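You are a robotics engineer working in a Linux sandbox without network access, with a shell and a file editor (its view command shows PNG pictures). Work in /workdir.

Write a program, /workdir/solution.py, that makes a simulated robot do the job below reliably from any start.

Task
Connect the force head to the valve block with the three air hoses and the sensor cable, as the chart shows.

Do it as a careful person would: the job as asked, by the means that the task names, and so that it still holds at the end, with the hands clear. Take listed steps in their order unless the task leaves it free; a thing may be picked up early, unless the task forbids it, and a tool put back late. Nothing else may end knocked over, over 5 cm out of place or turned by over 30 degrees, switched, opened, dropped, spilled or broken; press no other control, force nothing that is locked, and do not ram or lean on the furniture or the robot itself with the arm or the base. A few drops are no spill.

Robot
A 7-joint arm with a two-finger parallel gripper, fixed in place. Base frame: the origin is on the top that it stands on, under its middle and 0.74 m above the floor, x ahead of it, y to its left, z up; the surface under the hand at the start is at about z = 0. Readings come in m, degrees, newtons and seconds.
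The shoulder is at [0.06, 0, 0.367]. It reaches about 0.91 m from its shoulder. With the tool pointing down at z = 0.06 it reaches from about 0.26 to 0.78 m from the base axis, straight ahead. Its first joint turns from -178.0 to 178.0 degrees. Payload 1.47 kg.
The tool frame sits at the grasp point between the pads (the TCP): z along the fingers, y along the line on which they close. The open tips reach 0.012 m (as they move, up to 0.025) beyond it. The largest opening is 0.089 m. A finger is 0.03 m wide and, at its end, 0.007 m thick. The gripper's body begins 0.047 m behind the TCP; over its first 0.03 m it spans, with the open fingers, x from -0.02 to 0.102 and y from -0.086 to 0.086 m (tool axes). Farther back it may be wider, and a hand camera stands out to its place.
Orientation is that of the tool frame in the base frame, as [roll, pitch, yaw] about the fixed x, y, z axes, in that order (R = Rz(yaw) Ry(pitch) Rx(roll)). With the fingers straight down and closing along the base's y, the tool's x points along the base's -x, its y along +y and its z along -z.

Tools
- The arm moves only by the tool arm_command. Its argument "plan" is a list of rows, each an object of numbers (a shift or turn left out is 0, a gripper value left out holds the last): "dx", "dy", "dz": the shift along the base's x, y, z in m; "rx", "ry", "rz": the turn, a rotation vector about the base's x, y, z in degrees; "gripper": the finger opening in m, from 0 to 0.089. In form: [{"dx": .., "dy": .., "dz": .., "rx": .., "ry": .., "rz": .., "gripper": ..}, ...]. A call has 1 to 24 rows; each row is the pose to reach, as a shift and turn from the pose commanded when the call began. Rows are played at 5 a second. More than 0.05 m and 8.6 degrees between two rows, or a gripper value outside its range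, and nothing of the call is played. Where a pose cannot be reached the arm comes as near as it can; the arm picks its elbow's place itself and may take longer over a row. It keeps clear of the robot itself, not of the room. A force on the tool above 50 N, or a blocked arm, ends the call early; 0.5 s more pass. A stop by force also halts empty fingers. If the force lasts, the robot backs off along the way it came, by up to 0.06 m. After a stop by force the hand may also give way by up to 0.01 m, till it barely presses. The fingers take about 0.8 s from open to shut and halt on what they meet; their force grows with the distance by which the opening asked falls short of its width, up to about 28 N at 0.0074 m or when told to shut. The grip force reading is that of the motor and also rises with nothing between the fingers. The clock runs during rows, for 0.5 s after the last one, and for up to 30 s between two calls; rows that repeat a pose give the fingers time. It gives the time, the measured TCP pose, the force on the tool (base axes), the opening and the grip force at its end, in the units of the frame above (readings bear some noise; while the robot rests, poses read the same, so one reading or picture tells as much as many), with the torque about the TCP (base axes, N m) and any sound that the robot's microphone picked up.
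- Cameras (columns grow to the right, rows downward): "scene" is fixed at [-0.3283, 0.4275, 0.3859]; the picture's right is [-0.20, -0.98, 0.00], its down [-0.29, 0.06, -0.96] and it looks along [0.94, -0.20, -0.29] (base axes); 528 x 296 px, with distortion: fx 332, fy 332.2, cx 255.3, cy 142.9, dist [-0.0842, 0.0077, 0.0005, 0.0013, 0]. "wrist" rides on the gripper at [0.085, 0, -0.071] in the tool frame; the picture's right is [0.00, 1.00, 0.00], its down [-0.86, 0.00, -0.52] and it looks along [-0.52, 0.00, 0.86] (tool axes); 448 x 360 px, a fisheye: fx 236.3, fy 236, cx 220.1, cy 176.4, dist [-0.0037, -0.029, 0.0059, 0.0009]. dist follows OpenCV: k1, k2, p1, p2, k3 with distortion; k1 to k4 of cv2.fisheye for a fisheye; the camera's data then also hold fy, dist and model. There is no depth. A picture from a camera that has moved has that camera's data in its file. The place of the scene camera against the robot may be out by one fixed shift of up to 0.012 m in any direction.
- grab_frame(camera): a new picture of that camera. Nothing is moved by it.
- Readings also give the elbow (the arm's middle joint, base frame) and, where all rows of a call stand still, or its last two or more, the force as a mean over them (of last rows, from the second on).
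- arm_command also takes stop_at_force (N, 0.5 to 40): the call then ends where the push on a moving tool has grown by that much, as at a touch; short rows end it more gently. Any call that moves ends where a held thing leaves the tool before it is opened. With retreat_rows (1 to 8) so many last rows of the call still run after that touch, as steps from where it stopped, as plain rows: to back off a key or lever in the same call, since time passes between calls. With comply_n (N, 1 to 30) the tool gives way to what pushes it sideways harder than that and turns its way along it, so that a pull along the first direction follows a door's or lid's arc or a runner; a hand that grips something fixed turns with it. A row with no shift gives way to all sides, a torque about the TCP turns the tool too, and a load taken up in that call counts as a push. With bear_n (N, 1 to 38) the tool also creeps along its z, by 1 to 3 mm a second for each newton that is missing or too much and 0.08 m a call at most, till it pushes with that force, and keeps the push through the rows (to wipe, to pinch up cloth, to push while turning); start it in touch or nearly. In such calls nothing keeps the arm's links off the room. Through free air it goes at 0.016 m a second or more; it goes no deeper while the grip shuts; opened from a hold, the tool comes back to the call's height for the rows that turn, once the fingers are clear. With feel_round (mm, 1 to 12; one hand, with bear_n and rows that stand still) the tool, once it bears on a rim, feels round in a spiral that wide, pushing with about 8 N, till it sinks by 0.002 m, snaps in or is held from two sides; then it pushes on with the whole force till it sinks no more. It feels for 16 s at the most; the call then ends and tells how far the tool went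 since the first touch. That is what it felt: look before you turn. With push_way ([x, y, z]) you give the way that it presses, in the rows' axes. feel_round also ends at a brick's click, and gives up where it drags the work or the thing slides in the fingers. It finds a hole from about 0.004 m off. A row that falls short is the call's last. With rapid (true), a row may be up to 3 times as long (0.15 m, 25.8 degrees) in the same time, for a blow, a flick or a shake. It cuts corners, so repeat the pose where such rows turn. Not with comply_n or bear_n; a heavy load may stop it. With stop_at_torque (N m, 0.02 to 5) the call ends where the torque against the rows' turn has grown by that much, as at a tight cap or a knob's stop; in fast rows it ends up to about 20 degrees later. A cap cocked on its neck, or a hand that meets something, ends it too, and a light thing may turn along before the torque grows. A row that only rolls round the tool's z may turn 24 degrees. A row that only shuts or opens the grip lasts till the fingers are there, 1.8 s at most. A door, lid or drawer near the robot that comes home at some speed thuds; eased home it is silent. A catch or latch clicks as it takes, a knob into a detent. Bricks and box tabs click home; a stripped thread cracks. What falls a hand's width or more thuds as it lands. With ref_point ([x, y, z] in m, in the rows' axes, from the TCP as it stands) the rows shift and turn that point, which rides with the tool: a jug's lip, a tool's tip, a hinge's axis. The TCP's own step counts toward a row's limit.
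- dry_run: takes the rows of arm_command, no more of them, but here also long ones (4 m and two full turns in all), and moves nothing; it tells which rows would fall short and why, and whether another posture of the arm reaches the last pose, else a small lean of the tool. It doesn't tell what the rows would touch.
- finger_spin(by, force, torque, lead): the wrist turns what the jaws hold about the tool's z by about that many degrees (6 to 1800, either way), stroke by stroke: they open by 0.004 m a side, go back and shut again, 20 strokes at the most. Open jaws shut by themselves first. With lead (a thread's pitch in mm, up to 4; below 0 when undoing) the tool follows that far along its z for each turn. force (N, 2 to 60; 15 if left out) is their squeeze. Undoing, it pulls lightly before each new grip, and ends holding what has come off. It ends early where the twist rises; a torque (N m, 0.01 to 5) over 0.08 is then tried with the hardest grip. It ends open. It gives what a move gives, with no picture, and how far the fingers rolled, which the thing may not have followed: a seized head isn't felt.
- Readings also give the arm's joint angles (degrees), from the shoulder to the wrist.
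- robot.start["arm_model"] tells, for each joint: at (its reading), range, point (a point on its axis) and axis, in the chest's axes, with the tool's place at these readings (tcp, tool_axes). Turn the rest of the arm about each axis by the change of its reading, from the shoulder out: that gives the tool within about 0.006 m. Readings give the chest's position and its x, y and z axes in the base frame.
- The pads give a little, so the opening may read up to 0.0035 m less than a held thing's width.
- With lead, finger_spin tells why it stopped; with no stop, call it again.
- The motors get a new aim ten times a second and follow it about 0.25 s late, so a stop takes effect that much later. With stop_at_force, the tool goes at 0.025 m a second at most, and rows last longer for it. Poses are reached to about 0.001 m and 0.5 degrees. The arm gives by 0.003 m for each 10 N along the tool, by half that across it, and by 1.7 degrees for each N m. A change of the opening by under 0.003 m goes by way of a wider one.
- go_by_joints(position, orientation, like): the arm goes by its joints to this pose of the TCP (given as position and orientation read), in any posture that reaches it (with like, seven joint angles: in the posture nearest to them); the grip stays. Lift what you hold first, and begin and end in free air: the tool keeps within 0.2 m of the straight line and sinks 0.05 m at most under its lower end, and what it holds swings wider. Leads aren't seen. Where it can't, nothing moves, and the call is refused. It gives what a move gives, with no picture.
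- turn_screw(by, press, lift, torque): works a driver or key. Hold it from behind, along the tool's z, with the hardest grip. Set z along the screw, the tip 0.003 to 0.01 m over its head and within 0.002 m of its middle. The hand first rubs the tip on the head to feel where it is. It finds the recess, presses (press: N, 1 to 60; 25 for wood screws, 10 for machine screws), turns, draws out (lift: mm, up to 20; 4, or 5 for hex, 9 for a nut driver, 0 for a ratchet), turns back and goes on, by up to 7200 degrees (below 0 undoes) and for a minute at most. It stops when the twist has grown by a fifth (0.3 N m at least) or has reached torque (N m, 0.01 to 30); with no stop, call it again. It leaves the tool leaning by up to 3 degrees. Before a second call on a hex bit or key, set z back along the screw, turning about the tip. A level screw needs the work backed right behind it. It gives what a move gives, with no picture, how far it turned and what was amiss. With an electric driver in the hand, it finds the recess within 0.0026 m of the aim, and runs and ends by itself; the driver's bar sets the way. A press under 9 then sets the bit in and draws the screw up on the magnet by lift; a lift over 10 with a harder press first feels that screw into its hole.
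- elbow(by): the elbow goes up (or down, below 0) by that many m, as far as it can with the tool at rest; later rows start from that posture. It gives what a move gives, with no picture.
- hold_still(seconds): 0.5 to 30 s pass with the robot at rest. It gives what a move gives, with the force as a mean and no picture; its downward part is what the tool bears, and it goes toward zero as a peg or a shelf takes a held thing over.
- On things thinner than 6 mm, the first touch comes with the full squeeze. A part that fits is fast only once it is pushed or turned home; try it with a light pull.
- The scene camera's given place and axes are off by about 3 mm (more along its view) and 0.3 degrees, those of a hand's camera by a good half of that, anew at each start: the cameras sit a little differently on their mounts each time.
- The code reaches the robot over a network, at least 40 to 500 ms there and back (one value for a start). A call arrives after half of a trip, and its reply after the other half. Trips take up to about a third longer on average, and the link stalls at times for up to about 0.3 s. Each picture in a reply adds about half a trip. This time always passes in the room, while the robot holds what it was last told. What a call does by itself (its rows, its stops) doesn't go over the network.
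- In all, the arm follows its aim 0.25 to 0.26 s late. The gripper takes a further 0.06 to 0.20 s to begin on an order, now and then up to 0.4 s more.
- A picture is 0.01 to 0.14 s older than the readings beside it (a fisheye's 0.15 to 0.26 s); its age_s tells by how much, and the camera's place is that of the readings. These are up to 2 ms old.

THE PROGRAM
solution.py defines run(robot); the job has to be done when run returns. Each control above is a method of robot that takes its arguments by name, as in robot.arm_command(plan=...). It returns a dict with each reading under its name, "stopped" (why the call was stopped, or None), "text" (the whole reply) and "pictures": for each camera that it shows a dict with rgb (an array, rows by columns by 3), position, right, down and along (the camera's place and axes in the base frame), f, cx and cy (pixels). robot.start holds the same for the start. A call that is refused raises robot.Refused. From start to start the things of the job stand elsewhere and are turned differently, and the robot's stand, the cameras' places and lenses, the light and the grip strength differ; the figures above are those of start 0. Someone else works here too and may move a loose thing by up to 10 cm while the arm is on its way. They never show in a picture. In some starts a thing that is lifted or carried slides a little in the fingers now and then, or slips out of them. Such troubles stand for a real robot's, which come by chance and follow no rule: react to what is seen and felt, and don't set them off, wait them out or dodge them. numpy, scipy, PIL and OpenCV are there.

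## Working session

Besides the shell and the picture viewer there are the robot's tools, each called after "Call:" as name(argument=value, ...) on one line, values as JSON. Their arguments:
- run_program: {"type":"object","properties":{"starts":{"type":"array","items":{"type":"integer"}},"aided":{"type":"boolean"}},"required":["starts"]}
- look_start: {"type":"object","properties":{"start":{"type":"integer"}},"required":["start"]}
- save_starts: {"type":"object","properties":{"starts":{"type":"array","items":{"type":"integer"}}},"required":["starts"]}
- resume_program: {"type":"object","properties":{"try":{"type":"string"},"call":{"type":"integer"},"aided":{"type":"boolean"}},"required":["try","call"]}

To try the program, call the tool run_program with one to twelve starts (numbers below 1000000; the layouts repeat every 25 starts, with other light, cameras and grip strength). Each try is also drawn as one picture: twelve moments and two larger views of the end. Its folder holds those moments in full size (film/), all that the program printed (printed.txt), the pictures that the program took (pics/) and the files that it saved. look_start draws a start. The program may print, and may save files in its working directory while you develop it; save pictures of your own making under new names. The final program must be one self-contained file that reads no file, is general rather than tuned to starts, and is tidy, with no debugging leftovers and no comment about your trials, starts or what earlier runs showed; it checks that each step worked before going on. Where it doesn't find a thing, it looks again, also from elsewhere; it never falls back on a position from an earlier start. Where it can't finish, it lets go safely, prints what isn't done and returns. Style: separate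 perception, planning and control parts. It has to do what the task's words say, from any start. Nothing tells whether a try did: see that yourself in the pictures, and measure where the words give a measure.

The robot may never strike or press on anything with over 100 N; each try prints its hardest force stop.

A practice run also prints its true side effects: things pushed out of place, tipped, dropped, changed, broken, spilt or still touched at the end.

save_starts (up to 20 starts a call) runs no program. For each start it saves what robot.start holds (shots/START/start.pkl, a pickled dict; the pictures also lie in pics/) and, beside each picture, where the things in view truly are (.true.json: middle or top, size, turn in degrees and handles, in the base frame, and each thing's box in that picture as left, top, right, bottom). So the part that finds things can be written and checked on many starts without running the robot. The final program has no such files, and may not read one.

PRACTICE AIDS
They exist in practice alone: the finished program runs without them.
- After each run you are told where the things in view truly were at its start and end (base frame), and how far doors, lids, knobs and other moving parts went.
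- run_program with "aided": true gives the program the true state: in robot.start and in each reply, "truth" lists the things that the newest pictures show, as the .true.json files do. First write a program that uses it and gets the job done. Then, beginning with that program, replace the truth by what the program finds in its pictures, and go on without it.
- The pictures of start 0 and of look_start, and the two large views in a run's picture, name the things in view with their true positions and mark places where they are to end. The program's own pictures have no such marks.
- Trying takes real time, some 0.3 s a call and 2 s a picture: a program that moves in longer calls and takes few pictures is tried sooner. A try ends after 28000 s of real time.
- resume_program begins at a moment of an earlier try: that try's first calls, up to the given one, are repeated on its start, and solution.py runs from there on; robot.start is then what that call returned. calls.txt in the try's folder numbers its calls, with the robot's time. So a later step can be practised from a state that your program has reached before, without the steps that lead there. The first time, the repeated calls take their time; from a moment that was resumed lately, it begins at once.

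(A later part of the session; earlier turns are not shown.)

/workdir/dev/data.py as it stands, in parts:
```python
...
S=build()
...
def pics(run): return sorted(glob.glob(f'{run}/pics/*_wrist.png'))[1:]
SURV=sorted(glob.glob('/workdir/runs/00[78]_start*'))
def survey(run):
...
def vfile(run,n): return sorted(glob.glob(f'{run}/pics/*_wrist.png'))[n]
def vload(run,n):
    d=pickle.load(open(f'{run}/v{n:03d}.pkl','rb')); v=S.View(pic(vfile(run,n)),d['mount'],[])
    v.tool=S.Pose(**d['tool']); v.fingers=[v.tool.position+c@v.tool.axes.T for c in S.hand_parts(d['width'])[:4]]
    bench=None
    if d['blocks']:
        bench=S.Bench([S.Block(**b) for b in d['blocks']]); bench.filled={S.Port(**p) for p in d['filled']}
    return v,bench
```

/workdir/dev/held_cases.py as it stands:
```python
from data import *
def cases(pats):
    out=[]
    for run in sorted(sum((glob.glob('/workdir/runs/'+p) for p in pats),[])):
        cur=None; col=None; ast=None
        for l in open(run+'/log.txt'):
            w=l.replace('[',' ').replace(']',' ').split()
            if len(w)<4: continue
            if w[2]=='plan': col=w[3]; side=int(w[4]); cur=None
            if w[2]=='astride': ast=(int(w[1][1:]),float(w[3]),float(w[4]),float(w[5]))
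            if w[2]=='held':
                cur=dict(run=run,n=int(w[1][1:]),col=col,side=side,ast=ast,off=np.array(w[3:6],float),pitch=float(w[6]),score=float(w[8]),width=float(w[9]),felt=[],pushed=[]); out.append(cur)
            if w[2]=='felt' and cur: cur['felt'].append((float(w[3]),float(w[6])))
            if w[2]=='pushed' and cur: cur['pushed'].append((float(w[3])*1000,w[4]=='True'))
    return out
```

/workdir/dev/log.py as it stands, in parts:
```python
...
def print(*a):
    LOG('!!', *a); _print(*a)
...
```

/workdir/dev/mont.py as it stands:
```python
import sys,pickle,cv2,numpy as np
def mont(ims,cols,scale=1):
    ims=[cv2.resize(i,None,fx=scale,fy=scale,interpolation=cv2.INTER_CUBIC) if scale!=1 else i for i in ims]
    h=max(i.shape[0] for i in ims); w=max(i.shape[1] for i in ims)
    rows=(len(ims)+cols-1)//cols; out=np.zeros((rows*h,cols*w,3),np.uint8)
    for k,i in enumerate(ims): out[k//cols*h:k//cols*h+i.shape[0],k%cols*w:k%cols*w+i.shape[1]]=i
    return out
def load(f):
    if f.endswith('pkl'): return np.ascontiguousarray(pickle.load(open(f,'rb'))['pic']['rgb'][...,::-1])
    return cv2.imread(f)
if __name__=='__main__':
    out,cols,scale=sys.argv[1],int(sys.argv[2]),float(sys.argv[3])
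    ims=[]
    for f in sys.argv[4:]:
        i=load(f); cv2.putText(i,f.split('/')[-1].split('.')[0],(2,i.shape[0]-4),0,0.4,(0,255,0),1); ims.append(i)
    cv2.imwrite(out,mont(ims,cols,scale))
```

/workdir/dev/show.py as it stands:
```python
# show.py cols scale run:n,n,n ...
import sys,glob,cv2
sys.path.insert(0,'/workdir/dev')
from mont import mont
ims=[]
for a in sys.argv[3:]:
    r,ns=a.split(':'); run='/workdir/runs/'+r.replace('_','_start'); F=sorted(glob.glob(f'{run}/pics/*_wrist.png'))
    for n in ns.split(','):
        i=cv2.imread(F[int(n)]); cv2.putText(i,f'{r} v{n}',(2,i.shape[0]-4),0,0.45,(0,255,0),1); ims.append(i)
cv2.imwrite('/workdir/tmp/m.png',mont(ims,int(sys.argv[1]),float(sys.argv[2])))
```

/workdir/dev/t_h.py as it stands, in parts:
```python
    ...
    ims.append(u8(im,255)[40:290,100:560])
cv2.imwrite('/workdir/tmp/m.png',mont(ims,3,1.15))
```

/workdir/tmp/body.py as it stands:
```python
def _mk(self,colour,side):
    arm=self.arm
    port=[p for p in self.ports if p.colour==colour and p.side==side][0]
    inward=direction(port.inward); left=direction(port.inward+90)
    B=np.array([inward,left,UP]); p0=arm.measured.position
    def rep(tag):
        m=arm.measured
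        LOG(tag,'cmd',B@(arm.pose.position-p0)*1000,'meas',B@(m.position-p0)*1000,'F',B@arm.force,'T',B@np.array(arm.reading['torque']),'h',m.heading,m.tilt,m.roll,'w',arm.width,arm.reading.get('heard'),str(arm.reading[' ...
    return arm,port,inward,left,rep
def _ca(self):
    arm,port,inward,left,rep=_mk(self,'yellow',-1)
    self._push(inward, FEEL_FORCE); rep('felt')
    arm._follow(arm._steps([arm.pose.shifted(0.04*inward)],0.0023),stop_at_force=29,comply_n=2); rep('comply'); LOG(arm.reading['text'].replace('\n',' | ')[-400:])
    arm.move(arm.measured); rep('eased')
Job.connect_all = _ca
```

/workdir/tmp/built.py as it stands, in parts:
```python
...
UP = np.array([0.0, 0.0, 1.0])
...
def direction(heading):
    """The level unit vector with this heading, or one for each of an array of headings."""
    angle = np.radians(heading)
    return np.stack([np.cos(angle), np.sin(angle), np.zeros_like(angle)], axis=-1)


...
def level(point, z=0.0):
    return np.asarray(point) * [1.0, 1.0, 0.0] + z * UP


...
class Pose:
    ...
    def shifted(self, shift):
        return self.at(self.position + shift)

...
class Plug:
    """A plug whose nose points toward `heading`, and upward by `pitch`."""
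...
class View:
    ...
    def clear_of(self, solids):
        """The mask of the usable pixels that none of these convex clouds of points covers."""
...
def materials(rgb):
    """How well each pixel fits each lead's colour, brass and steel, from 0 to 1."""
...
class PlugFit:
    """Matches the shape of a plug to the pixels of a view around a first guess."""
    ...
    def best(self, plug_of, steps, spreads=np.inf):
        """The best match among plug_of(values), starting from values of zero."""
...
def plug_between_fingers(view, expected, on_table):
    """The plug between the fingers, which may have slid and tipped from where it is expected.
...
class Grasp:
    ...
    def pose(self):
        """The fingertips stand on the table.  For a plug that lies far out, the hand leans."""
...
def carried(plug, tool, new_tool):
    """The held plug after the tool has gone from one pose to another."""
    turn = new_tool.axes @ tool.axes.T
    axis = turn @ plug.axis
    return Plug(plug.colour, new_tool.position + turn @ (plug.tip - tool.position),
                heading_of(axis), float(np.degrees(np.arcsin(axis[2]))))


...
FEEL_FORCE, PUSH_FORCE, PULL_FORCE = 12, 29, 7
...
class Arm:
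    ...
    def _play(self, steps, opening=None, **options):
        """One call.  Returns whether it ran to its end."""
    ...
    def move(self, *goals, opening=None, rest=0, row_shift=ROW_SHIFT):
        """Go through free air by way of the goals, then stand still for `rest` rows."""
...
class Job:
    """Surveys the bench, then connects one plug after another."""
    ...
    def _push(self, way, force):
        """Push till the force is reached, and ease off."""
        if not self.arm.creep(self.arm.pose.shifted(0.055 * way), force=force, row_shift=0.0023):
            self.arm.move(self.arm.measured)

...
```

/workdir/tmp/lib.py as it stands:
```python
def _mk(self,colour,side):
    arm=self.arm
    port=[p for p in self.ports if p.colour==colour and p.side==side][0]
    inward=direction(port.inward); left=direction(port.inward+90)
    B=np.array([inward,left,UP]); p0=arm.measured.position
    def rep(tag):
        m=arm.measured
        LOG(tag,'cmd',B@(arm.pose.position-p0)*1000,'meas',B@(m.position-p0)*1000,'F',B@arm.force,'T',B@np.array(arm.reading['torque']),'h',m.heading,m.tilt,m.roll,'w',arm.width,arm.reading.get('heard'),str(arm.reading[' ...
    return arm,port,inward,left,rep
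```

```bash
cd /workdir; cat $(ls -d runs/* | tail -1)/log.txt | cut -c1-450
```

```text
t253 v0 felt cmd [19.68 -0.0000 0.0000] meas [19.66 -0.28 0.30] F [-1.20 -0.35 0.90] T [0.0141 0.0000 0.0500] h -45.10 0.50 0.0000 w 0.0147 None stopped in row 13: the force on the tool changed by as much 
t256 v0 comply cmd [25.88 -0.0000 0.0000] meas [25.88 -0.85 2.70] F [-2.90 0.21 -0.10] T [0.0071 -0.0919 0.0100] h -43.79 -1.70 -0.20 w 0.0147 None stopped in row 13: the force on the tool changed by as much 
t256 v0 2, 20.2, 25.9, 144.7, -22.4, 19.4, -96.6] | elbow: [0.2083, 0.0054, 0.6257] | joints allow a turn about the tool's z of: [330.0, -110.0] | chest position: [-0.0, -0.0, 0.3672] | chest axes: [[1.0, -0.0001, 0.0], [0.0001, 1.0, 0.0], [0.0, 0.0, 1.0]] | stopped in row 13: the force on the tool changed by as much as was asked; the commanded pose now lies on the row's line, as far along as the tool got
t257 v0 eased cmd [25.88 -0.85 2.70] meas [25.88 -0.99 2.80] F [-1.27 2.55 -6.70] T [0.0495 -0.0071 0.0800] h -43.60 -1.90 -0.0999 w 0.0147 None None
t257 v0 !! Not done: the yellow lead's plug on the near block; the blue lead's plug on the near block; the black lead's plug on the near block; the yellow lead's plug on the far block; the red lead's plug on the far block; the blue lead's plug on the far block; the black lead's plug on the far block
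```

```bash
cd /workdir; cat tmp/lib.py - > tmp/body.py <<'E'
def _ca(self):
    arm,port,inward,left,rep=_mk(self,'yellow',-1)
    self._push(inward, FEEL_FORCE); rep('felt')
    for k in range(6):
        arm._play([arm.pose.shifted(-0.002*UP)]*4); rep('down %d'%k)
    for k in range(7):
        arm._play([arm.pose.shifted(0.0025*inward)]*4); rep(k)
        if arm.reading['stopped'] or arm.latched or np.linalg.norm(arm.force)>38: break
    arm.move(arm.measured); rep('eased')
Job.connect_all = _ca
E
python dev/res.py 024_508:23 tmp/body.py
```

```text
resume at call 103 104 247.8 s grab_frame
```

Call:
resume_program(try="024_start508", call=105)

```text
start 508: the program ran to its end; ended at 273 s after 15 calls; force stops 0; side effects: al yellow cable b is still touched; picture: runs/028_start508/film.png
truly, at the start (base frame, m): red air hose middle [0.365, 0.435, 0.004]; red coupling middle [0.571, 0.59, 0.007], turned 123.0 degrees; red coupling middle [0.159, 0.28, 0.007], turned 123.0 degrees; blue air hose middle [0.399, 0.383, 0.004]; blue coupling middle [0.613, 0.527, 0.008], turned 42.0 degrees; blue coupling middle [0.187, 0.236, 0.007], turned 115.0 degrees; yellow sensor cable middle [0.415, 0.263, 0.003]; yellow connector middle [0.552, 0.481, 0.013], turned 106.0 degrees; yellow connector middle [0.28, 0.043, 0.007], turned 146.0 degrees; black air hose middle [0.45, 0.296, 0.005]; black coupling middle [0.635, 0.476, 0.007], turned 124.0 degrees; black coupling middle [0.267, 0.115, 0.007], turned 140.0 degrees
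truly, at the end (base frame, m): red air hose middle [0.361, 0.342, 0.016]; red coupling middle [0.495, 0.545, 0.008], turned -47.0 degrees; red coupling middle [0.384, 0.126, 0.054], turned 112.0 degrees; blue air hose middle [0.394, 0.39, 0.004]; blue coupling middle [0.578, 0.568, 0.007], turned 136.0 degrees; blue coupling middle [0.187, 0.236, 0.007], turned 117.0 degrees; yellow sensor cable middle [0.438, 0.323, 0.019]; yellow connector middle [0.574, 0.5, 0.007], turned 169.0 degrees; yellow connector middle [0.403, 0.163, 0.044], turned 47.0 degrees; black air hose middle [0.495, 0.376, 0.005]; black coupling middle [0.702, 0.529, 0.007], turned 129.0 degrees; black coupling middle [0.28, 0.233, 0.007], turned 81.0 degrees
Not done: the yellow lead's plug on the near block; the blue lead's plug on the near block; the black lead's plug on the near block; the yellow lead's plug on the far block; the red lead's plug on the far block; the blue lead's plug on the far block; the black lead's plug on the far block
```

```bash
cd /workdir; cat $(ls -d runs/* | tail -1)/log.txt | cut -c1-250
```

```text
t253 v0 felt cmd [19.68 -0.0000 0.0000] meas [19.66 -0.28 0.30] F [-1.20 -0.35 0.90] T [0.0141 0.0000 0.0500] h -45.10 0.50 0.0000 w 0.0147 None stopped in row 13: the force on the tool changed by as much 
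t254 v0 down 0 cmd [19.68 -0.0000 -2.00] meas [18.95 -0.42 -1.20] F [-3.31 0.68 2.85] T [-0.0141 0.0141 -0.0100] h -45.00 0.50 0.0000 w 0.0147 None None
t256 v0 down 1 cmd [19.68 -0.0000 -4.00] meas [18.17 -1.34 -4.10] F [-3.37 0.54 0.89] T [0.0071 0.0212 0.0200] h -45.00 0.40 -0.1000 w 0.0147 None None
t257 v0 down 2 cmd [19.68 -0.0000 -6.00] meas [17.82 -1.70 -6.20] F [-3.85 0.0986 0.71] T [0.0071 0.0636 0.0300] h -44.90 0.40 -0.1000 w 0.0147 None None
t258 v0 down 3 cmd [19.68 -0.0000 -8.00] meas [17.82 -1.13 -8.20] F [-4.37 -0.11 1.34] T [0.0071 0.0495 0.0200] h -44.90 0.30 -0.20 w 0.0147 None None
t260 v0 down 4 cmd [19.68 -0.0000 -10.00] meas [17.96 -1.70 -10.50] F [-4.36 -0.18 0.72] T [-0.0000 0.0707 0.0000] h -44.90 0.30 -0.20 w 0.0147 None None
t261 v0 down 5 cmd [19.68 -0.0000 -12.00] meas [17.82 -1.55 -12.90] F [-4.68 -0.51 0.80] T [0.0283 0.0849 0.0400] h -45.00 0.30 -0.1000 w 0.0147 None None
t263 v0 0 cmd [22.18 -0.0000 -12.00] meas [18.03 -1.48 -13.40] F [-7.84 -0.47 1.59] T [-0.0071 0.0778 -0.0300] h -44.80 0.20 -0.20 w 0.0147 None None
t264 v0 1 cmd [24.68 0.0000 -12.00] meas [18.10 -1.41 -13.40] F [-12.37 -0.86 1.36] T [-0.0495 0.21 0.0000] h -44.50 -0.10 -0.40 w 0.0147 None None
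t266 v0 2 cmd [27.18 0.0000 -12.00] meas [18.17 -1.62 -13.60] F [-15.68 0.57 1.55] T [0.0353 0.29 0.0000] h -44.30 -0.30 -0.30 w 0.0147 None None
t267 v0 3 cmd [29.68 0.0000 -12.00] meas [18.46 -1.77 -14.00] F [-19.16 -0.19 2.47] T [0.0283 0.35 0.0100] h -44.20 -0.40 -0.30 w 0.0147 None None
t269 v0 4 cmd [32.18 0.0000 -12.00] meas [18.53 -1.84 -14.70] F [-22.01 -0.57 3.17] T [-0.0142 0.37 0.0200] h -44.10 -0.60 -0.40 w 0.0147 None None
t270 v0 5 cmd [34.68 0.0000 -12.00] meas [18.74 -2.05 -14.90] F [-26.78 0.97 1.35] T [0.0494 0.54 0.0300] h -43.79 -1.00 -0.50 w 0.0147 None None
t272 v0 6 cmd [37.18 0.0000 -12.00] meas [19.23 -2.26 -15.00] F [-30.00 -0.0877 2.45] T [0.0070 0.54 -0.0400] h -43.69 -1.20 -0.60 w 0.0147 None None
t272 v0 eased cmd [19.23 -2.26 -15.00] meas [18.95 -3.11 -15.30] F [-4.03 1.34 0.60] T [0.0353 0.11 0.0600] h -43.39 -1.30 -0.50 w 0.0147 None None
t272 v0 !! Not done: the yellow lead's plug on the near block; the blue lead's plug on the near block; the black lead's plug on the near block; the yellow lead's plug on the far block; the red lead's plug on the far block; the blue lead's plug on the
```

```bash
cd /workdir; cat > tmp/p.py <<'E'
import pickle,numpy as np
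R=pickle.load(open('/workdir/tmp/pitch.pkl','rb')); P=np.arange(-30,31,6)
for c in R:
    if len(c['felt'])>1 or not c['pushed'][-1][1]:
        print(c['run'][-12:].replace('start',''),c['n'],c['col'][:3],c['side'],'ast %.1f'%c['ast'][1],'tilt %.0f'%c['tilt'],'off',c['off'].round(1),' '.join('%.1f@%.1f'%f for f in c['felt']),[(round(d),s) for d,s in c['pushed']])
x=np.array([c['felt'][0][0] for c in R if len(c['felt'])==1 and c['pushed'][-1][1]]); print(np.percentile(x,[0,5,25,50,75,95,100]))
print('tilt20',[(c['pushed'][-1][1],c['ast'][1]) for c in R if c['tilt']>17]); print('tilt14',[(c['pushed'][-1][1],c['ast'][1]) for c in R if 10<c['tilt']<17]); print('tilt7',[(c['pushed'][-1][1],c['ast'][1]) for c in R if 4<c['tilt']<10])
E
python tmp/p.py
```

```text
020_302 17 yel -1 ast 1.9 tilt -0 off [ 0.7 -0.6  0.6] 2.4@0.4 0.5@-2.5 0.7@3.2 10.5@0.5 [(15, True)]
020_302 37 bla 1 ast 2.9 tilt -0 off [ 0.3 -1.   1. ] 1.3@0.7 10.6@-1.1 [(16, True)]
020_303 38 red 1 ast -10.6 tilt 20 off [-0.3  2.6 -5.3] 11.0@-0.7 [(18, False)]
020_303 47 bla 1 ast 3.2 tilt 0 off [ 0.3 -0.7  0.6] -0.2@0.1 -0.1@-2.6 -0.0@2.3 0.0@-1.5 -0.1@2.0 9.7@0.7 [(18, True)]
020_304 21 yel -1 ast 1.9 tilt -0 off [-0.4  1.6 -1.6] 2.0@0.6 10.5@-3.5 [(16, True)]
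020_304 29 bla -1 ast 0.8 tilt 0 off [ 0.1 -0.8  0.7] 3.8@2.6 [(11, False)]
020_306 46 yel 1 ast 2.2 tilt -0 off [-0.2 -0.5  0.5] 0.2@-0.9 7.8@-3.4 [(18, True)]
020_307 25 blu -1 ast 1.4 tilt 0 off [ 0.1 -0.6  0.6] 2.9@0.5 0.1@-3.3 9.8@0.5 [(14, True)]
020_307 29 bla -1 ast -0.1 tilt 0 off [ 0.3 -1.3  1.2] 0.1@1.1 -2.1@-3.5 8.1@1.2 [(12, True)]
020_307 39 red 1 ast 1.9 tilt 14 off [ 0.3 -0.4  0.5] 1.4@1.1 10.7@0.1 [(15, True)]
020_312 15 yel -1 ast -3.4 tilt -0 off [ 0.5 -1.6  1.6] -1.0@1.3 7.8@-1.4 [(20, True)]
020_312 19 red -1 ast 0.5 tilt -0 off [ 1.  -0.6  0.6] -0.4@4.5 -0.4@1.5 -0.4@6.5 0.0@1.4 -0.5@4.3 -0.7@2.0 -0.4@5.3 9.0@-0.2 [(19, True)]
020_312 29 bla -1 ast 0.4 tilt -0 off [ 0.2 -1.   1.1] 7.2@1.0 0.3@-2.5 0.2@2.7 10.0@0.1 [(14, True), (20, True)]
020_313 40 blu -1 ast 0.5 tilt -0 off [-0.5  0.7 -0.6] 1.7@-0.2 11.5@-2.5 [(19, True)]
020_317 36 blu -1 ast 1.1 tilt -0 off [-0.5  0.5 -0.6] 0.9@1.0 8.6@-2.7 [(15, True)]
022_408 13 red -1 ast 2.1 tilt -0 off [-0.4 -0.  -0.2] 2.5@-0.4 10.0@-3.1 [(16, True)]
022_409 29 bla -1 ast 0.9 tilt 0 off [-0.9  0.1 -0.1] 12.4@-0.2 8.1@-0.3 [(20, True), (20, True)]
022_409 37 bla 1 ast 2.0 tilt -0 off [-0.9 -1.1  1.2] -0.5@-0.6 -0.7@-2.6 8.7@1.3 [(19, True)]
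022_411 17 bla -1 ast -0.4 tilt -0 off [ 1.3 -0.9  1.6] -0.8@-0.1 -1.8@-3.2 0.5@2.3 -1.9@-1.2 7.6@1.8 [(12, True)]
022_413 29 yel -1 ast 3.4 tilt -0 off [ 0.5 -0.2  0.3] 6.9@1.6 [(18, False)]
022_415 49 blu 1 ast 4.2 tilt 7 off [ 0.7  0.4 -0.6] 3.0@-2.4 2.7@-4.9 2.9@0.2 3.0@-3.6 2.9@-2.1 2.8@-3.4 12.5@-0.7 [(17, True)]
022_418 56 yel 1 ast -2.6 tilt 20 off [ 1.1 -0.2  0.2] 3.5@-0.7 [(21, False)]
022_419 48 blu 1 ast -6.9 tilt 7 off [ 0.8  2.8 -3.5] 14.8@-2.1 [(17, False)]
022_420 19 yel -1 ast 1.2 tilt -0 off [ 0.1  0.8 -0.9] 1.3@-0.0 10.6@-2.7 [(17, True)]
022_420 30 bla -1 ast 0.5 tilt -0 off [-0.3 -0.7  0.7] 1.3@-1.1 8.7@-1.4 [(15, True)]
022_422 13 red -1 ast 0.9 tilt 0 off [-0.1  0.4 -0.4] 12.4@-0.4 14.1@-1.0 [(18, True), (20, True)]
022_422 25 blu -1 ast 0.6 tilt -0 off [-0.2  0.2 -0.1] 12.6@-0.1 14.6@-1.1 [(19, True), (20, True)]
022_422 32 yel 1 ast 5.8 tilt 20 off [ 0.3  0.3 -0.6] 14.1@0.2 [(20, False)]
024_503 37 red 1 ast -10.7 tilt 20 off [ 0.1  3.4 -6.4] 14.5@0.5 [(18, False)]
024_505 23 yel -1 ast 1.7 tilt -0 off [-0.3  0.7 -0.7] 1.5@0.3 10.9@-2.0 [(15, True)]
024_505 35 yel 1 ast 4.3 tilt 7 off [-0.6 -0.6  0.7] 0.8@1.8 9.8@0.8 [(15, True)]
024_506 15 yel -1 ast 1.4 tilt 0 off [ 0.4  8.9 -9.2] -3.9@0.3 -4.0@-1.8 -3.9@3.1 -3.9@-1.0 -3.8@1.8 -3.6@-1.1 -2.9@0.3 -2.3@-3.9 2.6@3.5 11.9@-3.1 [(12, False)]
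024_506 34 bla -1 ast -3.0 tilt -0 off [ 0.1 -2.3  2.4] 1.6@2.3 0.8@-1.4 5.1@5.5 [(9, False)]
024_506 40 blu -1 ast 2.0 tilt -0 off [ 0.5  0.4 -0.4] 2.6@0.5 10.7@-3.4 [(17, True)]
024_508 23 yel -1 ast 6.2 tilt 1 off [-0.1  0.8 -0.7] 11.7@0.5 [(12, False)]
024_508 47 blu -1 ast 1.8 tilt 0 off [-0.2 -0.3  0. ] 10.1@-0.5 [(11, False)]
024_513 23 yel -1 ast 2.6 tilt -0 off [ 0.8 -0.1  0.2] 8.8@1.7 [(16, False)]
024_513 55 blu 1 ast 4.4 tilt 0 off [ 0.9  0.4 -0.4] 11.6@0.6 [(14, False)]
[ 3.22    8.1425  9.93   10.82   11.645  12.8965 14.04  ]
tilt20 [(True, 2.18), (True, 2.91), (True, 3.68), (False, -10.6), (True, 4.03), (True, 1.93), (True, -4.6), (True, 0.35), (True, 1.78), (True, 1.53), (True, 4.6), (True, 1.66), (True, 1.96), (True, 2.31), (True, 2.59), (True, 2.7), (True, 2.64), (True, 3.62), (False, -2.56), (True, 2.28), (False, 5.83), (True, 2.54), (True, 0.71), (True, 2.25), (True, 1.15), (True, 2.62), (True, 3.1), (False, -10.7), (True, 0.95), (True, 1.0), (True, 2.19), (True, 1.89), (True, 2.07)]
tilt14 [(True, 1.76), (True, 1.47), (True, 1.89), (True, -1.44), (True, 3.91), (True, 1.27), (True, 2.33), (True, 3.05), (True, 2.58), (True, 2.97), (True, 1.34), (True, 2.02), (True, 1.86), (True, 2.23), (True, 3.6), (True, 2.38), (True, 0.44), (True, 2.29), (True, 2.92), (True, 1.06), (True, 1.12), (True, 1.23)]
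tilt7 [(True, 2.04), (True, 1.85), (True, 1.88), (True, 1.06), (True, 2.21), (True, -5.14), (True, 3.05), (True, -0.29), (True, 1.29), (True, 3.54), (True, 4.17), (True, 4.3), (False, -6.87), (True, 3.29), (True, 2.05), (True, 1.9), (True, 1.33), (True, 2.3), (True, 2.57), (True, 4.34), (True, 2.58), (True, 1.04)]
```

```bash
cd /workdir; cat > dev/t_size.py <<'E'
from held_cases import *
R=pickle.load(open('tmp/pitch.pkl','rb')); out=[]
for i,c in enumerate(R):
    odd=len(c['felt'])!=1 or not c['pushed'][-1][1]
    if not odd and i%4 != (i//8)%4: continue
    v,b=vload(c['run'],c['n']); t=v.tool
    va,_=vload(c['run'],c['ast'][0]); ta=va.tool
    e0=S.Plug(c['col'],S.level(ta.fingertips,S.PLUG_RADIUS)+S.GRIP_STATION*S.direction(ta.heading),ta.heading)
    exp=S.carried(e0,ta,t)
    p0=S.plug_between_fingers(v,exp,False)
    fit=S.PlugFit(v,S.materials(v.rgb),v.clear_of(v.fingers),exp,0.05)
    aside=S.direction(exp.heading+90); ray=p0.middle-v.origin; d0=np.linalg.norm(ray); ray/=d0; way=np.cross(ray,aside)
    def moved(x):
        p=S.Plug(exp.colour,np.zeros(3),p0.heading,p0.pitch+x[3]); p.tip=p0.middle+x[0]*way+x[1]*aside+x[2]*ray+S.BODY_MIDDLE*p.axis; return p
    q=fit.best(moved,(0.001,0.001,0.005,5.),np.array([0.01,0.002,0.03,20.]))
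    print(c['run'][-12:].replace('start',''),c['n'],c['col'][:3],'ODD' if odd else '   ','far %.1f pitch %.1f s %.2f->%.2f'%((q.middle-p0.middle)@ray*1e3,q.pitch,p0.score,q.score),' '.join('%.1f@%.1f'%f for f in c['felt'][:1]+c['felt'][1:][-1:]),c['pushed'][-1][1],flush=True)
E
python dev/t_size.py | sort -k3,3 -s
```

```text
020_302 37 bla ODD far -10.2 pitch 11.6 s 0.77->0.82 1.3@0.7 10.6@-1.1 True
020_303 47 bla ODD far 4.5 pitch 17.4 s 0.73->0.77 -0.2@0.1 9.7@0.7 True
020_304 29 bla ODD far -28.7 pitch 5.4 s 0.60->0.70 3.8@2.6 False
020_304 64 bla     far -22.4 pitch 12.0 s 0.76->0.84 8.9@0.8 True
020_305 32 bla     far -7.4 pitch 2.0 s 0.72->0.73 9.7@0.2 True
020_306 18 bla     far -0.8 pitch 10.3 s 0.71->0.74 8.3@-0.6 True
020_307 29 bla ODD far -13.4 pitch 8.5 s 0.70->0.74 0.1@1.1 8.1@1.2 True
020_312 29 bla ODD far -19.4 pitch 7.4 s 0.70->0.76 7.2@1.0 10.0@0.1 True
020_312 54 bla     far -16.5 pitch 8.8 s 0.71->0.78 8.0@0.5 True
020_314 34 bla     far -17.3 pitch 9.4 s 0.69->0.74 9.0@0.7 True
022_408 26 bla     far 2.7 pitch 3.5 s 0.74->0.74 12.2@-0.7 True
022_409 29 bla ODD far -14.7 pitch 13.4 s 0.70->0.75 12.4@-0.2 8.1@-0.3 True
022_409 37 bla ODD far -10.5 pitch 12.1 s 0.73->0.79 -0.5@-0.6 8.7@1.3 True
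022_410 48 bla     far -3.9 pitch 12.8 s 0.74->0.76 8.9@0.4 True
022_411 17 bla ODD far -11.0 pitch 5.1 s 0.67->0.70 -0.8@-0.1 7.6@1.8 True
022_415 31 bla     far -25.2 pitch 6.2 s 0.70->0.80 8.5@0.7 True
022_418 48 bla     far -13.0 pitch 1.0 s 0.72->0.76 11.3@-0.4 True
022_420 30 bla ODD far -17.2 pitch 1.8 s 0.76->0.80 1.3@-1.1 8.7@-1.4 True
022_420 53 bla     far -9.3 pitch 8.4 s 0.75->0.79 9.6@0.2 True
022_421 29 bla     far -2.2 pitch 12.3 s 0.71->0.75 3.2@0.6 True
024_500 41 bla     far -18.9 pitch 14.4 s 0.73->0.82 9.4@-1.0 True
024_501 28 bla     far -9.8 pitch 10.0 s 0.70->0.74 7.9@0.9 True
024_505 43 bla     far -12.0 pitch 8.6 s 0.71->0.75 8.5@1.2 True
024_506 34 bla ODD far -30.1 pitch -5.4 s 0.63->0.73 1.6@2.3 5.1@5.5 False
024_506 52 bla     far -13.3 pitch -1.7 s 0.73->0.75 9.7@0.6 True
024_513 47 bla     far -6.4 pitch 1.3 s 0.77->0.79 10.8@-0.7 True
024_523 27 bla     far -16.9 pitch 0.3 s 0.73->0.76 11.2@-0.0 True
020_303 23 blu     far 4.4 pitch -1.1 s 0.61->0.63 12.9@-0.1 True
020_304 58 blu     far 3.6 pitch -1.0 s 0.60->0.62 10.4@-0.2 True
020_307 25 blu ODD far 4.6 pitch -1.7 s 0.60->0.63 2.9@0.5 9.8@0.5 True
020_312 25 blu     far 4.7 pitch -1.8 s 0.56->0.59 10.9@0.8 True
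020_312 48 blu     far -1.2 pitch -2.3 s 0.51->0.52 11.3@-0.1 True
020_313 40 blu ODD far 1.1 pitch 0.6 s 0.67->0.67 1.7@-0.2 11.5@-2.5 True
020_314 50 blu     far 3.9 pitch -0.8 s 0.63->0.65 12.4@-0.3 True
020_317 36 blu ODD far 6.4 pitch 4.6 s 0.62->0.63 0.9@1.0 8.6@-2.7 True
022_409 45 blu     far -5.6 pitch -8.9 s 0.49->0.58 10.1@1.6 True
022_413 34 blu     far 4.1 pitch -0.1 s 0.62->0.63 11.5@-0.4 True
022_415 49 blu ODD far 0.4 pitch -0.8 s 0.52->0.52 3.0@-2.4 12.5@-0.7 True
022_419 48 blu ODD far 0.6 pitch -4.1 s 0.53->0.57 14.8@-2.1 False
022_421 47 blu     far 1.2 pitch -1.7 s 0.51->0.53 11.8@0.4 True
022_422 25 blu ODD far 4.5 pitch -0.4 s 0.61->0.63 12.6@-0.1 14.6@-1.1 True
024_500 23 blu     far 3.1 pitch -1.6 s 0.58->0.60 10.7@-0.0 True
024_501 44 blu     far 4.5 pitch -0.1 s 0.58->0.60 10.6@-0.6 True
024_505 27 blu     far 4.1 pitch -0.2 s 0.61->0.62 11.8@-0.7 True
024_506 40 blu ODD far 1.3 pitch 1.1 s 0.67->0.68 2.6@0.5 10.7@-3.4 True
024_508 47 blu ODD far 7.2 pitch 0.4 s 0.60->0.62 10.1@-0.5 False
024_508 74 blu     far 6.5 pitch -0.2 s 0.54->0.56 9.1@0.5 True
024_513 55 blu ODD far -0.5 pitch -7.7 s 0.46->0.55 11.6@0.6 False
024_523 45 blu     far 1.9 pitch -1.3 s 0.64->0.66 10.7@-0.1 True
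020_302 21 red     far 5.2 pitch -3.3 s 0.39->0.45 11.5@0.5 True
020_303 38 red ODD far -5.5 pitch 3.2 s 0.47->0.54 11.0@-0.7 False
020_306 53 red     far -2.6 pitch -1.8 s 0.32->0.33 12.8@-0.1 True
020_307 21 red     far 3.3 pitch -1.2 s 0.56->0.58 11.9@0.0 True
020_307 39 red ODD far -1.0 pitch -2.1 s 0.37->0.38 1.4@1.1 10.7@0.1 True
020_312 19 red ODD far 6.6 pitch 0.1 s 0.46->0.49 -0.4@4.5 9.0@-0.2 True
020_317 22 red     far 5.9 pitch -1.2 s 0.47->0.49 10.4@-0.6 True
022_408 13 red ODD far 7.5 pitch 6.3 s 0.62->0.64 2.5@-0.4 10.0@-3.1 True
022_408 49 red     far 7.2 pitch 1.7 s 0.58->0.60 11.2@-0.5 True
022_411 42 red     far 0.9 pitch -1.4 s 0.39->0.40 12.4@0.0 True
022_413 51 red     far -8.3 pitch -0.1 s 0.37->0.39 11.1@-0.6 True
022_420 23 red     far 2.6 pitch -1.6 s 0.54->0.56 10.8@-0.8 True
022_422 13 red ODD far 8.1 pitch 0.7 s 0.54->0.57 12.4@-0.4 14.1@-1.0 True
022_424 43 red     far -1.3 pitch -2.6 s 0.39->0.40 9.8@0.9 True
024_503 37 red ODD far -9.0 pitch -4.7 s 0.34->0.37 14.5@0.5 False
024_504 33 red     far 5.9 pitch -0.9 s 0.49->0.52 10.3@-0.5 True
024_504 51 red     far -1.2 pitch -1.8 s 0.41->0.41 11.1@-0.2 True
020_301 15 yel     far 5.2 pitch -0.8 s 0.47->0.48 10.7@0.5 True
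020_301 31 yel     far -1.5 pitch -0.6 s 0.34->0.34 12.2@-0.2 True
020_302 17 yel ODD far 4.4 pitch -0.7 s 0.47->0.48 2.4@0.4 10.5@0.5 True
020_304 21 yel ODD far 4.0 pitch 5.2 s 0.57->0.58 2.0@0.6 10.5@-3.5 True
020_306 46 yel ODD far 8.8 pitch 8.8 s 0.55->0.57 0.2@-0.9 7.8@-3.4 True
020_312 15 yel ODD far 5.3 pitch 3.1 s 0.52->0.53 -1.0@1.3 7.8@-1.4 True
020_313 71 yel     far -9.7 pitch -2.8 s 0.40->0.41 11.4@1.9 True
020_316 31 yel     far -2.8 pitch -0.1 s 0.40->0.40 12.2@0.3 True
020_317 46 yel     far -3.1 pitch -0.6 s 0.37->0.37 11.1@0.3 True
022_408 22 yel     far 6.2 pitch 3.2 s 0.57->0.58 13.5@-1.0 True
022_413 29 yel ODD far 5.1 pitch -2.8 s 0.54->0.56 6.9@1.6 False
022_418 56 yel ODD far -1.6 pitch 4.9 s 0.36->0.40 3.5@-0.7 False
022_419 15 yel     far 6.8 pitch 1.4 s 0.53->0.55 12.3@-0.0 True
022_419 43 yel     far 0.3 pitch -1.1 s 0.40->0.40 12.0@-0.1 True
022_420 19 yel ODD far 2.1 pitch 2.1 s 0.57->0.58 1.3@-0.0 10.6@-2.7 True
022_422 32 yel ODD far -6.1 pitch -4.3 s 0.40->0.42 14.1@0.2 False
022_424 17 yel     far 7.9 pitch 2.5 s 0.55->0.57 10.4@-0.2 True
024_500 19 yel     far 5.1 pitch -1.4 s 0.52->0.54 10.7@0.8 True
024_502 33 yel     far 5.7 pitch 1.4 s 0.57->0.58 11.3@-0.3 True
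024_503 15 yel     far 8.8 pitch 3.1 s 0.53->0.55 11.5@-0.2 True
024_504 29 yel     far 6.3 pitch 1.3 s 0.54->0.55 10.6@-0.3 True
024_505 23 yel ODD far 9.2 pitch 5.9 s 0.55->0.56 1.5@0.3 10.9@-2.0 True
024_505 35 yel ODD far 4.5 pitch 0.3 s 0.47->0.47 0.8@1.8 9.8@0.8 True
024_506 15 yel ODD far 17.9 pitch 24.6 s 0.38->0.43 -3.9@0.3 11.9@-3.1 False
024_508 23 yel ODD far 3.8 pitch -9.8 s 0.43->0.50 11.7@0.5 False
024_511 17 yel     far 7.6 pitch 2.1 s 0.56->0.57 10.3@-0.2 True
024_511 38 yel     far 1.2 pitch 0.1 s 0.43->0.43 9.2@0.7 True
024_513 23 yel ODD far 6.2 pitch -1.5 s 0.52->0.54 8.8@1.7 False
024_518 35 yel     far 8.1 pitch 2.7 s 0.54->0.55 11.2@0.2 True
024_518 53 yel     far -10.4 pitch -2.7 s 0.40->0.42 10.9@0.1 True
```

```bash
cd /workdir; cat > dev/zoom.py <<'E'
from data import *
ims=[]
for a in sys.argv[1:]:
    r,ns=a.split(':'); run='/workdir/runs/'+r.replace('_','_start')
    for n in ns.split(','):
        i=cv2.imread(vfile(run,int(n)))[150:320,165:275]; i=cv2.resize(i,None,fx=2.6,fy=2.6,interpolation=cv2.INTER_CUBIC)
        cv2.putText(i,f'{r} v{n}',(2,i.shape[0]-4),0,0.5,(0,255,0),1); ims.append(i)
cv2.imwrite('/workdir/tmp/m.png',mont(ims,6,1))
E
python dev/zoom.py 024_508:22,23 024_500:18,19 024_506:14,15 024_503:36,37 022_422:31,32 022_419:47,48; grep -B6 -A3 "v15 held" runs/024_start506/log.txt | grep -v option| cut -c1-200;  grep -B6 -A3 "v37 held" runs/024_start503/log.txt | grep -v option| cut -c1-200
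```

```text
t88 v12 plan yellow -1 G(0.257 0.182 t0 h-167 st0.035 f-167 r0) None
t96 v13 seen G(0.257 0.182 t0 h-169 st0.035 f-169 r0) 0.0000 [34.20 -17.20 10.00 169.10 6.40 28.00 25.10]
t104 v13 down 0.30 0.0000 [0.30 0.10 0.70]
t107 v14 astride 1.44 0 0.57
t110 v14 grip [0.26 0.18 0.0256] 0.0148
t116 v15 held [0.42 8.92 -9.22] 0 -1.72 0.38 0.0148 [6.80 18.40 15.60 146.60 -18.40 16.60 -50.40]
t120 v15 felt -3.93 [0.21 3.93 0.35]
t124 v15 felt -3.96 [-0.14 3.96 -1.79]
t128 v15 felt -3.87 [0.21 3.87 3.11]
t296 v34 plan red 1 G(0.671 0.362 t20 h-12 st0.035 f-12 r50) None
t302 v35 seen G(0.672 0.362 t20 h-13 st0.035 f-13 r50) 0.65 [30.00 49.10 5.90 78.80 -28.00 41.60 -115.80]
t307 v35 down 0.18 20.00 [-0.60 -0.20 1.20]
t312 v36 astride -10.70 -15 0.0293
t314 v36 grip [0.66 0.36 0.0298] 0.0149
t319 v37 held [0.11 3.40 -6.41] 0 -0.67 0.34 0.0150 [33.10 43.80 -10.90 98.40 -13.80 47.90 -54.70]
t325 v37 felt 14.52 [-0.26 -14.52 0.48]
t328 v37 pushed 0.0176 False [0.26 -17.61 0.45] 17.70
t333 v38 sits red 1 -0.60 -5.73 -0.0762 [0.47 0.0002 0.52]
```

View /workdir/tmp/m.png

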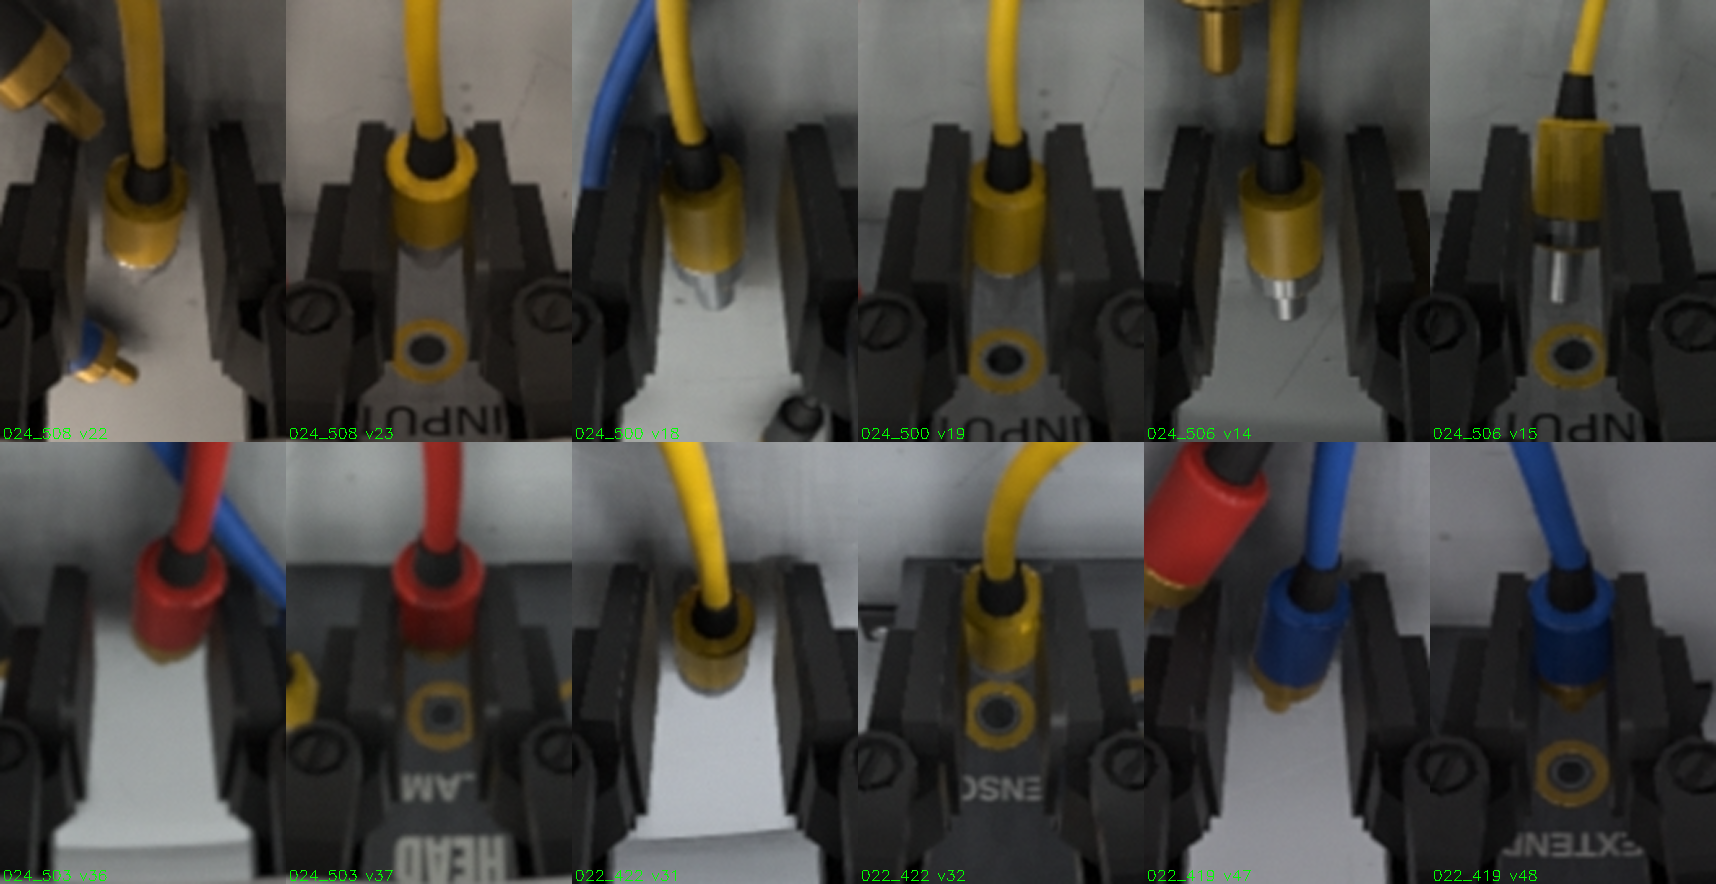

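```bash
cd /workdir; python dev/show.py 4 0.95 024_508:27,28,29,30,31,32,34,35,37,38,40,44
```

```text
(no output)
```

View /workdir/tmp/m.png

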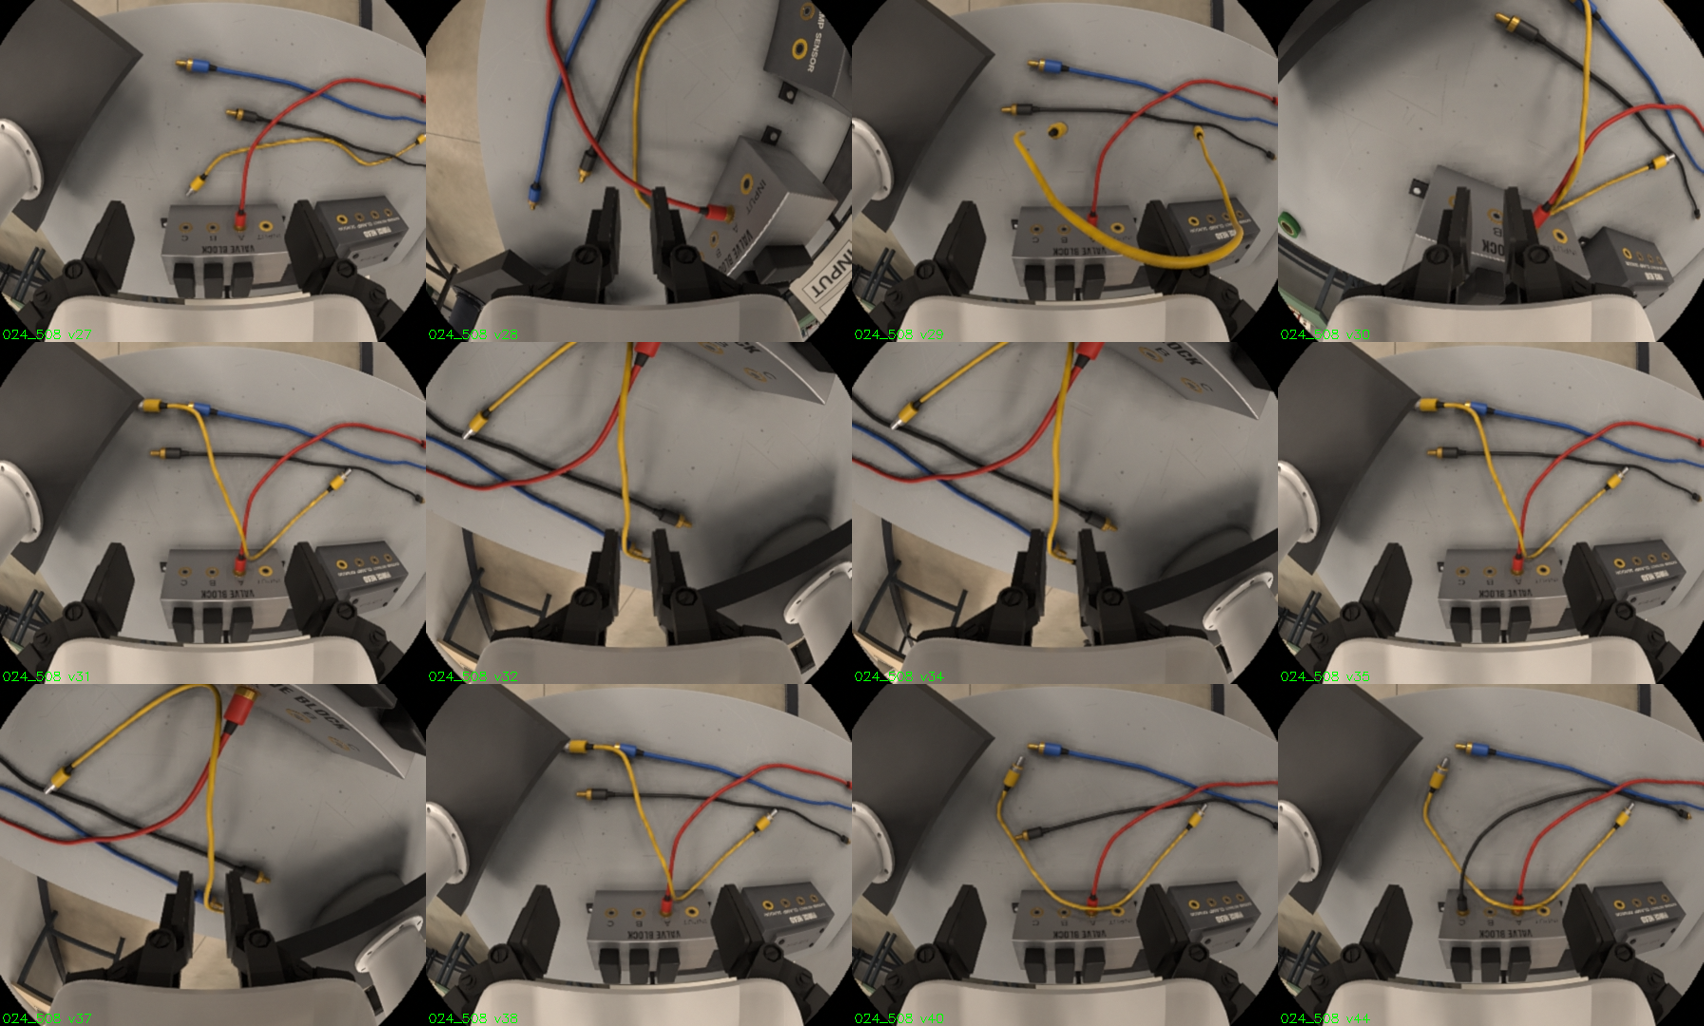

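```bash
cd /workdir; cat > dev/t_relay.py <<'E'
import glob,re,sys,numpy as np
G=r'G\(([-\d.]+) ([-\d.]+) t(\d+) h(-?\d+) st([\d.]+) f(-?\d+) r(-?\d+)\)'
d=lambda a:np.array([np.cos(np.radians(a)),np.sin(np.radians(a))])
for run in sorted(sum((glob.glob('/workdir/runs/'+p) for p in sys.argv[1:]),[])):
    L=[l for l in open(run+'/log.txt') if 'option' not in l]
    plans=[i for i,l in enumerate(L) if ' plan ' in l]
    for a,b in zip(plans,plans[1:]+[len(L)]):
        w=L[a].split(); g=[np.array(x,float) for x in re.findall(G,L[a])]
        if len(g)<2 or w[4]!='-1' or not any('carried' in l for l in L[a:b]): continue
        s,r=g; mv=r[:2]-s[:2]; back=-mv@d(s[5]); side=mv@d(s[5]+90)
        car=[l.split() for l in L[a:b] if 'carried' in l]
        nxt=[L[k] for k in plans if k>a and L[k].split()[3]==w[3]][:1]
        res=''
        if nxt:
            n=np.array(re.findall(G,nxt[0])[0],float); want=r[:2]+(r[4]-0.035)*d(r[5]); got=n[:2]+(n[4]-0.035)*d(n[5])
            res='next st%.3f miss %.0f'%(n[4],np.linalg.norm(want-got)*1000)+('' if nxt[0]==L[b] else ' (later)')
        if s[4]>0.1: print(run[-12:].replace('start',''),w[1],w[3][:3],'st%.3f back%4.0f side%4.0f turn%4.0f'%(s[4],back*1e3,side*1e3,r[5]-s[5]),'buried' if car[0][-1]=='True' else '      ','caught' if car[0][4]=='True' else '',res)
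E
python dev/t_relay.py '020_*' '022_*' '024_*' | sort -k4,4
```

```text
024_504 v12 yel st0.101 back  61 side -37 turn  15         next st0.077 miss 52
024_506 v19 yel st0.101 back -95 side-126 turn -15         next st0.035 miss 4
024_511 v21 red st0.101 back  14 side -28 turn   0         next st0.035 miss 2
022_424 v10 blu st0.109 back 100 side  10 turn   0         next st0.035 miss 4 (later)
024_508 v18 yel st0.109 back -28 side  -2 turn -30 buried  next st0.035 miss 23
024_508 v38 bla st0.109 back   9 side  35 turn  15 buried  next st0.035 miss 1
024_505 v12 bla st0.117 back 129 side  28 turn -15         next st0.035 miss 2 (later)
024_518 v30 yel st0.117 back  95 side  53 turn -75         next st0.035 miss 28
024_503 v10 yel st0.133 back  71 side  -6 turn -15         next st0.035 miss 5
022_411 v12 yel st0.141 back   7 side-136 turn   0         next st0.035 miss 16 (later)
024_511 v12 yel st0.149 back  -5 side-136 turn   0         next st0.035 miss 2
024_508 v81 yel st0.157 back   8 side-117 turn -52 buried caught next st0.253 miss 105
022_409 v12 yel st0.165 back  -9 side -56 turn -15         next st0.035 miss 1
022_413 v24 yel st0.173 back  10 side -79 turn -15 buried  next st0.035 miss 2
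022_415 v18 yel st0.173 back  27 side  -6 turn -15         next st0.035 miss 42
022_418 v31 yel st0.173 back 149 side  58 turn -30         next st0.035 miss 104
024_506 v29 bla st0.173 back  -8 side   2 turn -15 buried  next st0.035 miss 0
024_508 v27 yel st0.173 back 186 side  24 turn -15 buried  next st0.077 miss 202
024_513 v18 yel st0.173 back  39 side -96 turn -15 buried  next st0.035 miss 3
024_511 v10 bla st0.181 back  52 side -15 turn -15         next st0.035 miss 0 (later)
022_411 v10 bla st0.189 back  50 side -14 turn -15         next st0.035 miss 2 (later)
022_420 v12 bla st0.189 back -82 side -15 turn -15         next st0.035 miss 3 (later)
024_504 v10 blu st0.189 back   3 side  -6 turn -30         next st0.035 miss 45 (later)
024_508 v78 yel st0.197 back-115 side -84 turn -25 buried caught next st0.157 miss 175
022_421 v10 yel st0.205 back -13 side -66 turn -15         next st0.077 miss 55
024_508 v113 yel st0.205 back -89 side -75 turn -39 buried caught next st0.277 miss 115
024_508 v93 yel st0.213 back -84 side -62 turn -27 buried caught next st0.197 miss 169
022_408 v16 yel st0.237 back 226 side -22 turn -15 buried  next st0.035 miss 15
024_502 v12 bla st0.237 back  32 side -12 turn -15         next st0.035 miss 16 (later)
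024_505 v10 yel st0.245 back  10 side-105 turn   0         next st0.035 miss 57 (later)
022_408 v14 yel st0.253 back 110 side -12 turn -30 buried  next st0.237 miss 179
024_508 v14 yel st0.253 back  97 side  -9 turn -30 buried  next st0.253 miss 166
024_508 v16 yel st0.253 back 132 side -41 turn -30 buried  next st0.109 miss 111
024_508 v84 yel st0.253 back-121 side  26 turn  -6 buried caught next st0.189 miss 209
022_413 v10 bla st0.261 back  31 side -75 turn -15         next st0.035 miss 68 (later)
024_508 v126 yel st0.261 back-118 side  30 turn  -8 buried caught next st0.237 miss 121
024_513 v10 bla st0.261 back  29 side -76 turn -15         next st0.293 miss 7 (later)
022_424 v12 bla st0.277 back  26 side   2 turn -30         next st0.093 miss 54 (later)
024_508 v100 yel st0.277 back-107 side  30 turn   3 buried caught next st0.181 miss 226
024_508 v116 yel st0.277 back-111 side  29 turn   3 buried caught next st0.189 miss 211
024_513 v32 bla st0.293 back  -8 side  24 turn -15 buried  next st0.035 miss 103
024_506 v10 yel st0.301 back  21 side -65 turn   0         next st0.035 miss 79
022_410 v23 bla st0.341 back   3 side -72 turn -30         next st0.077 miss 197
```

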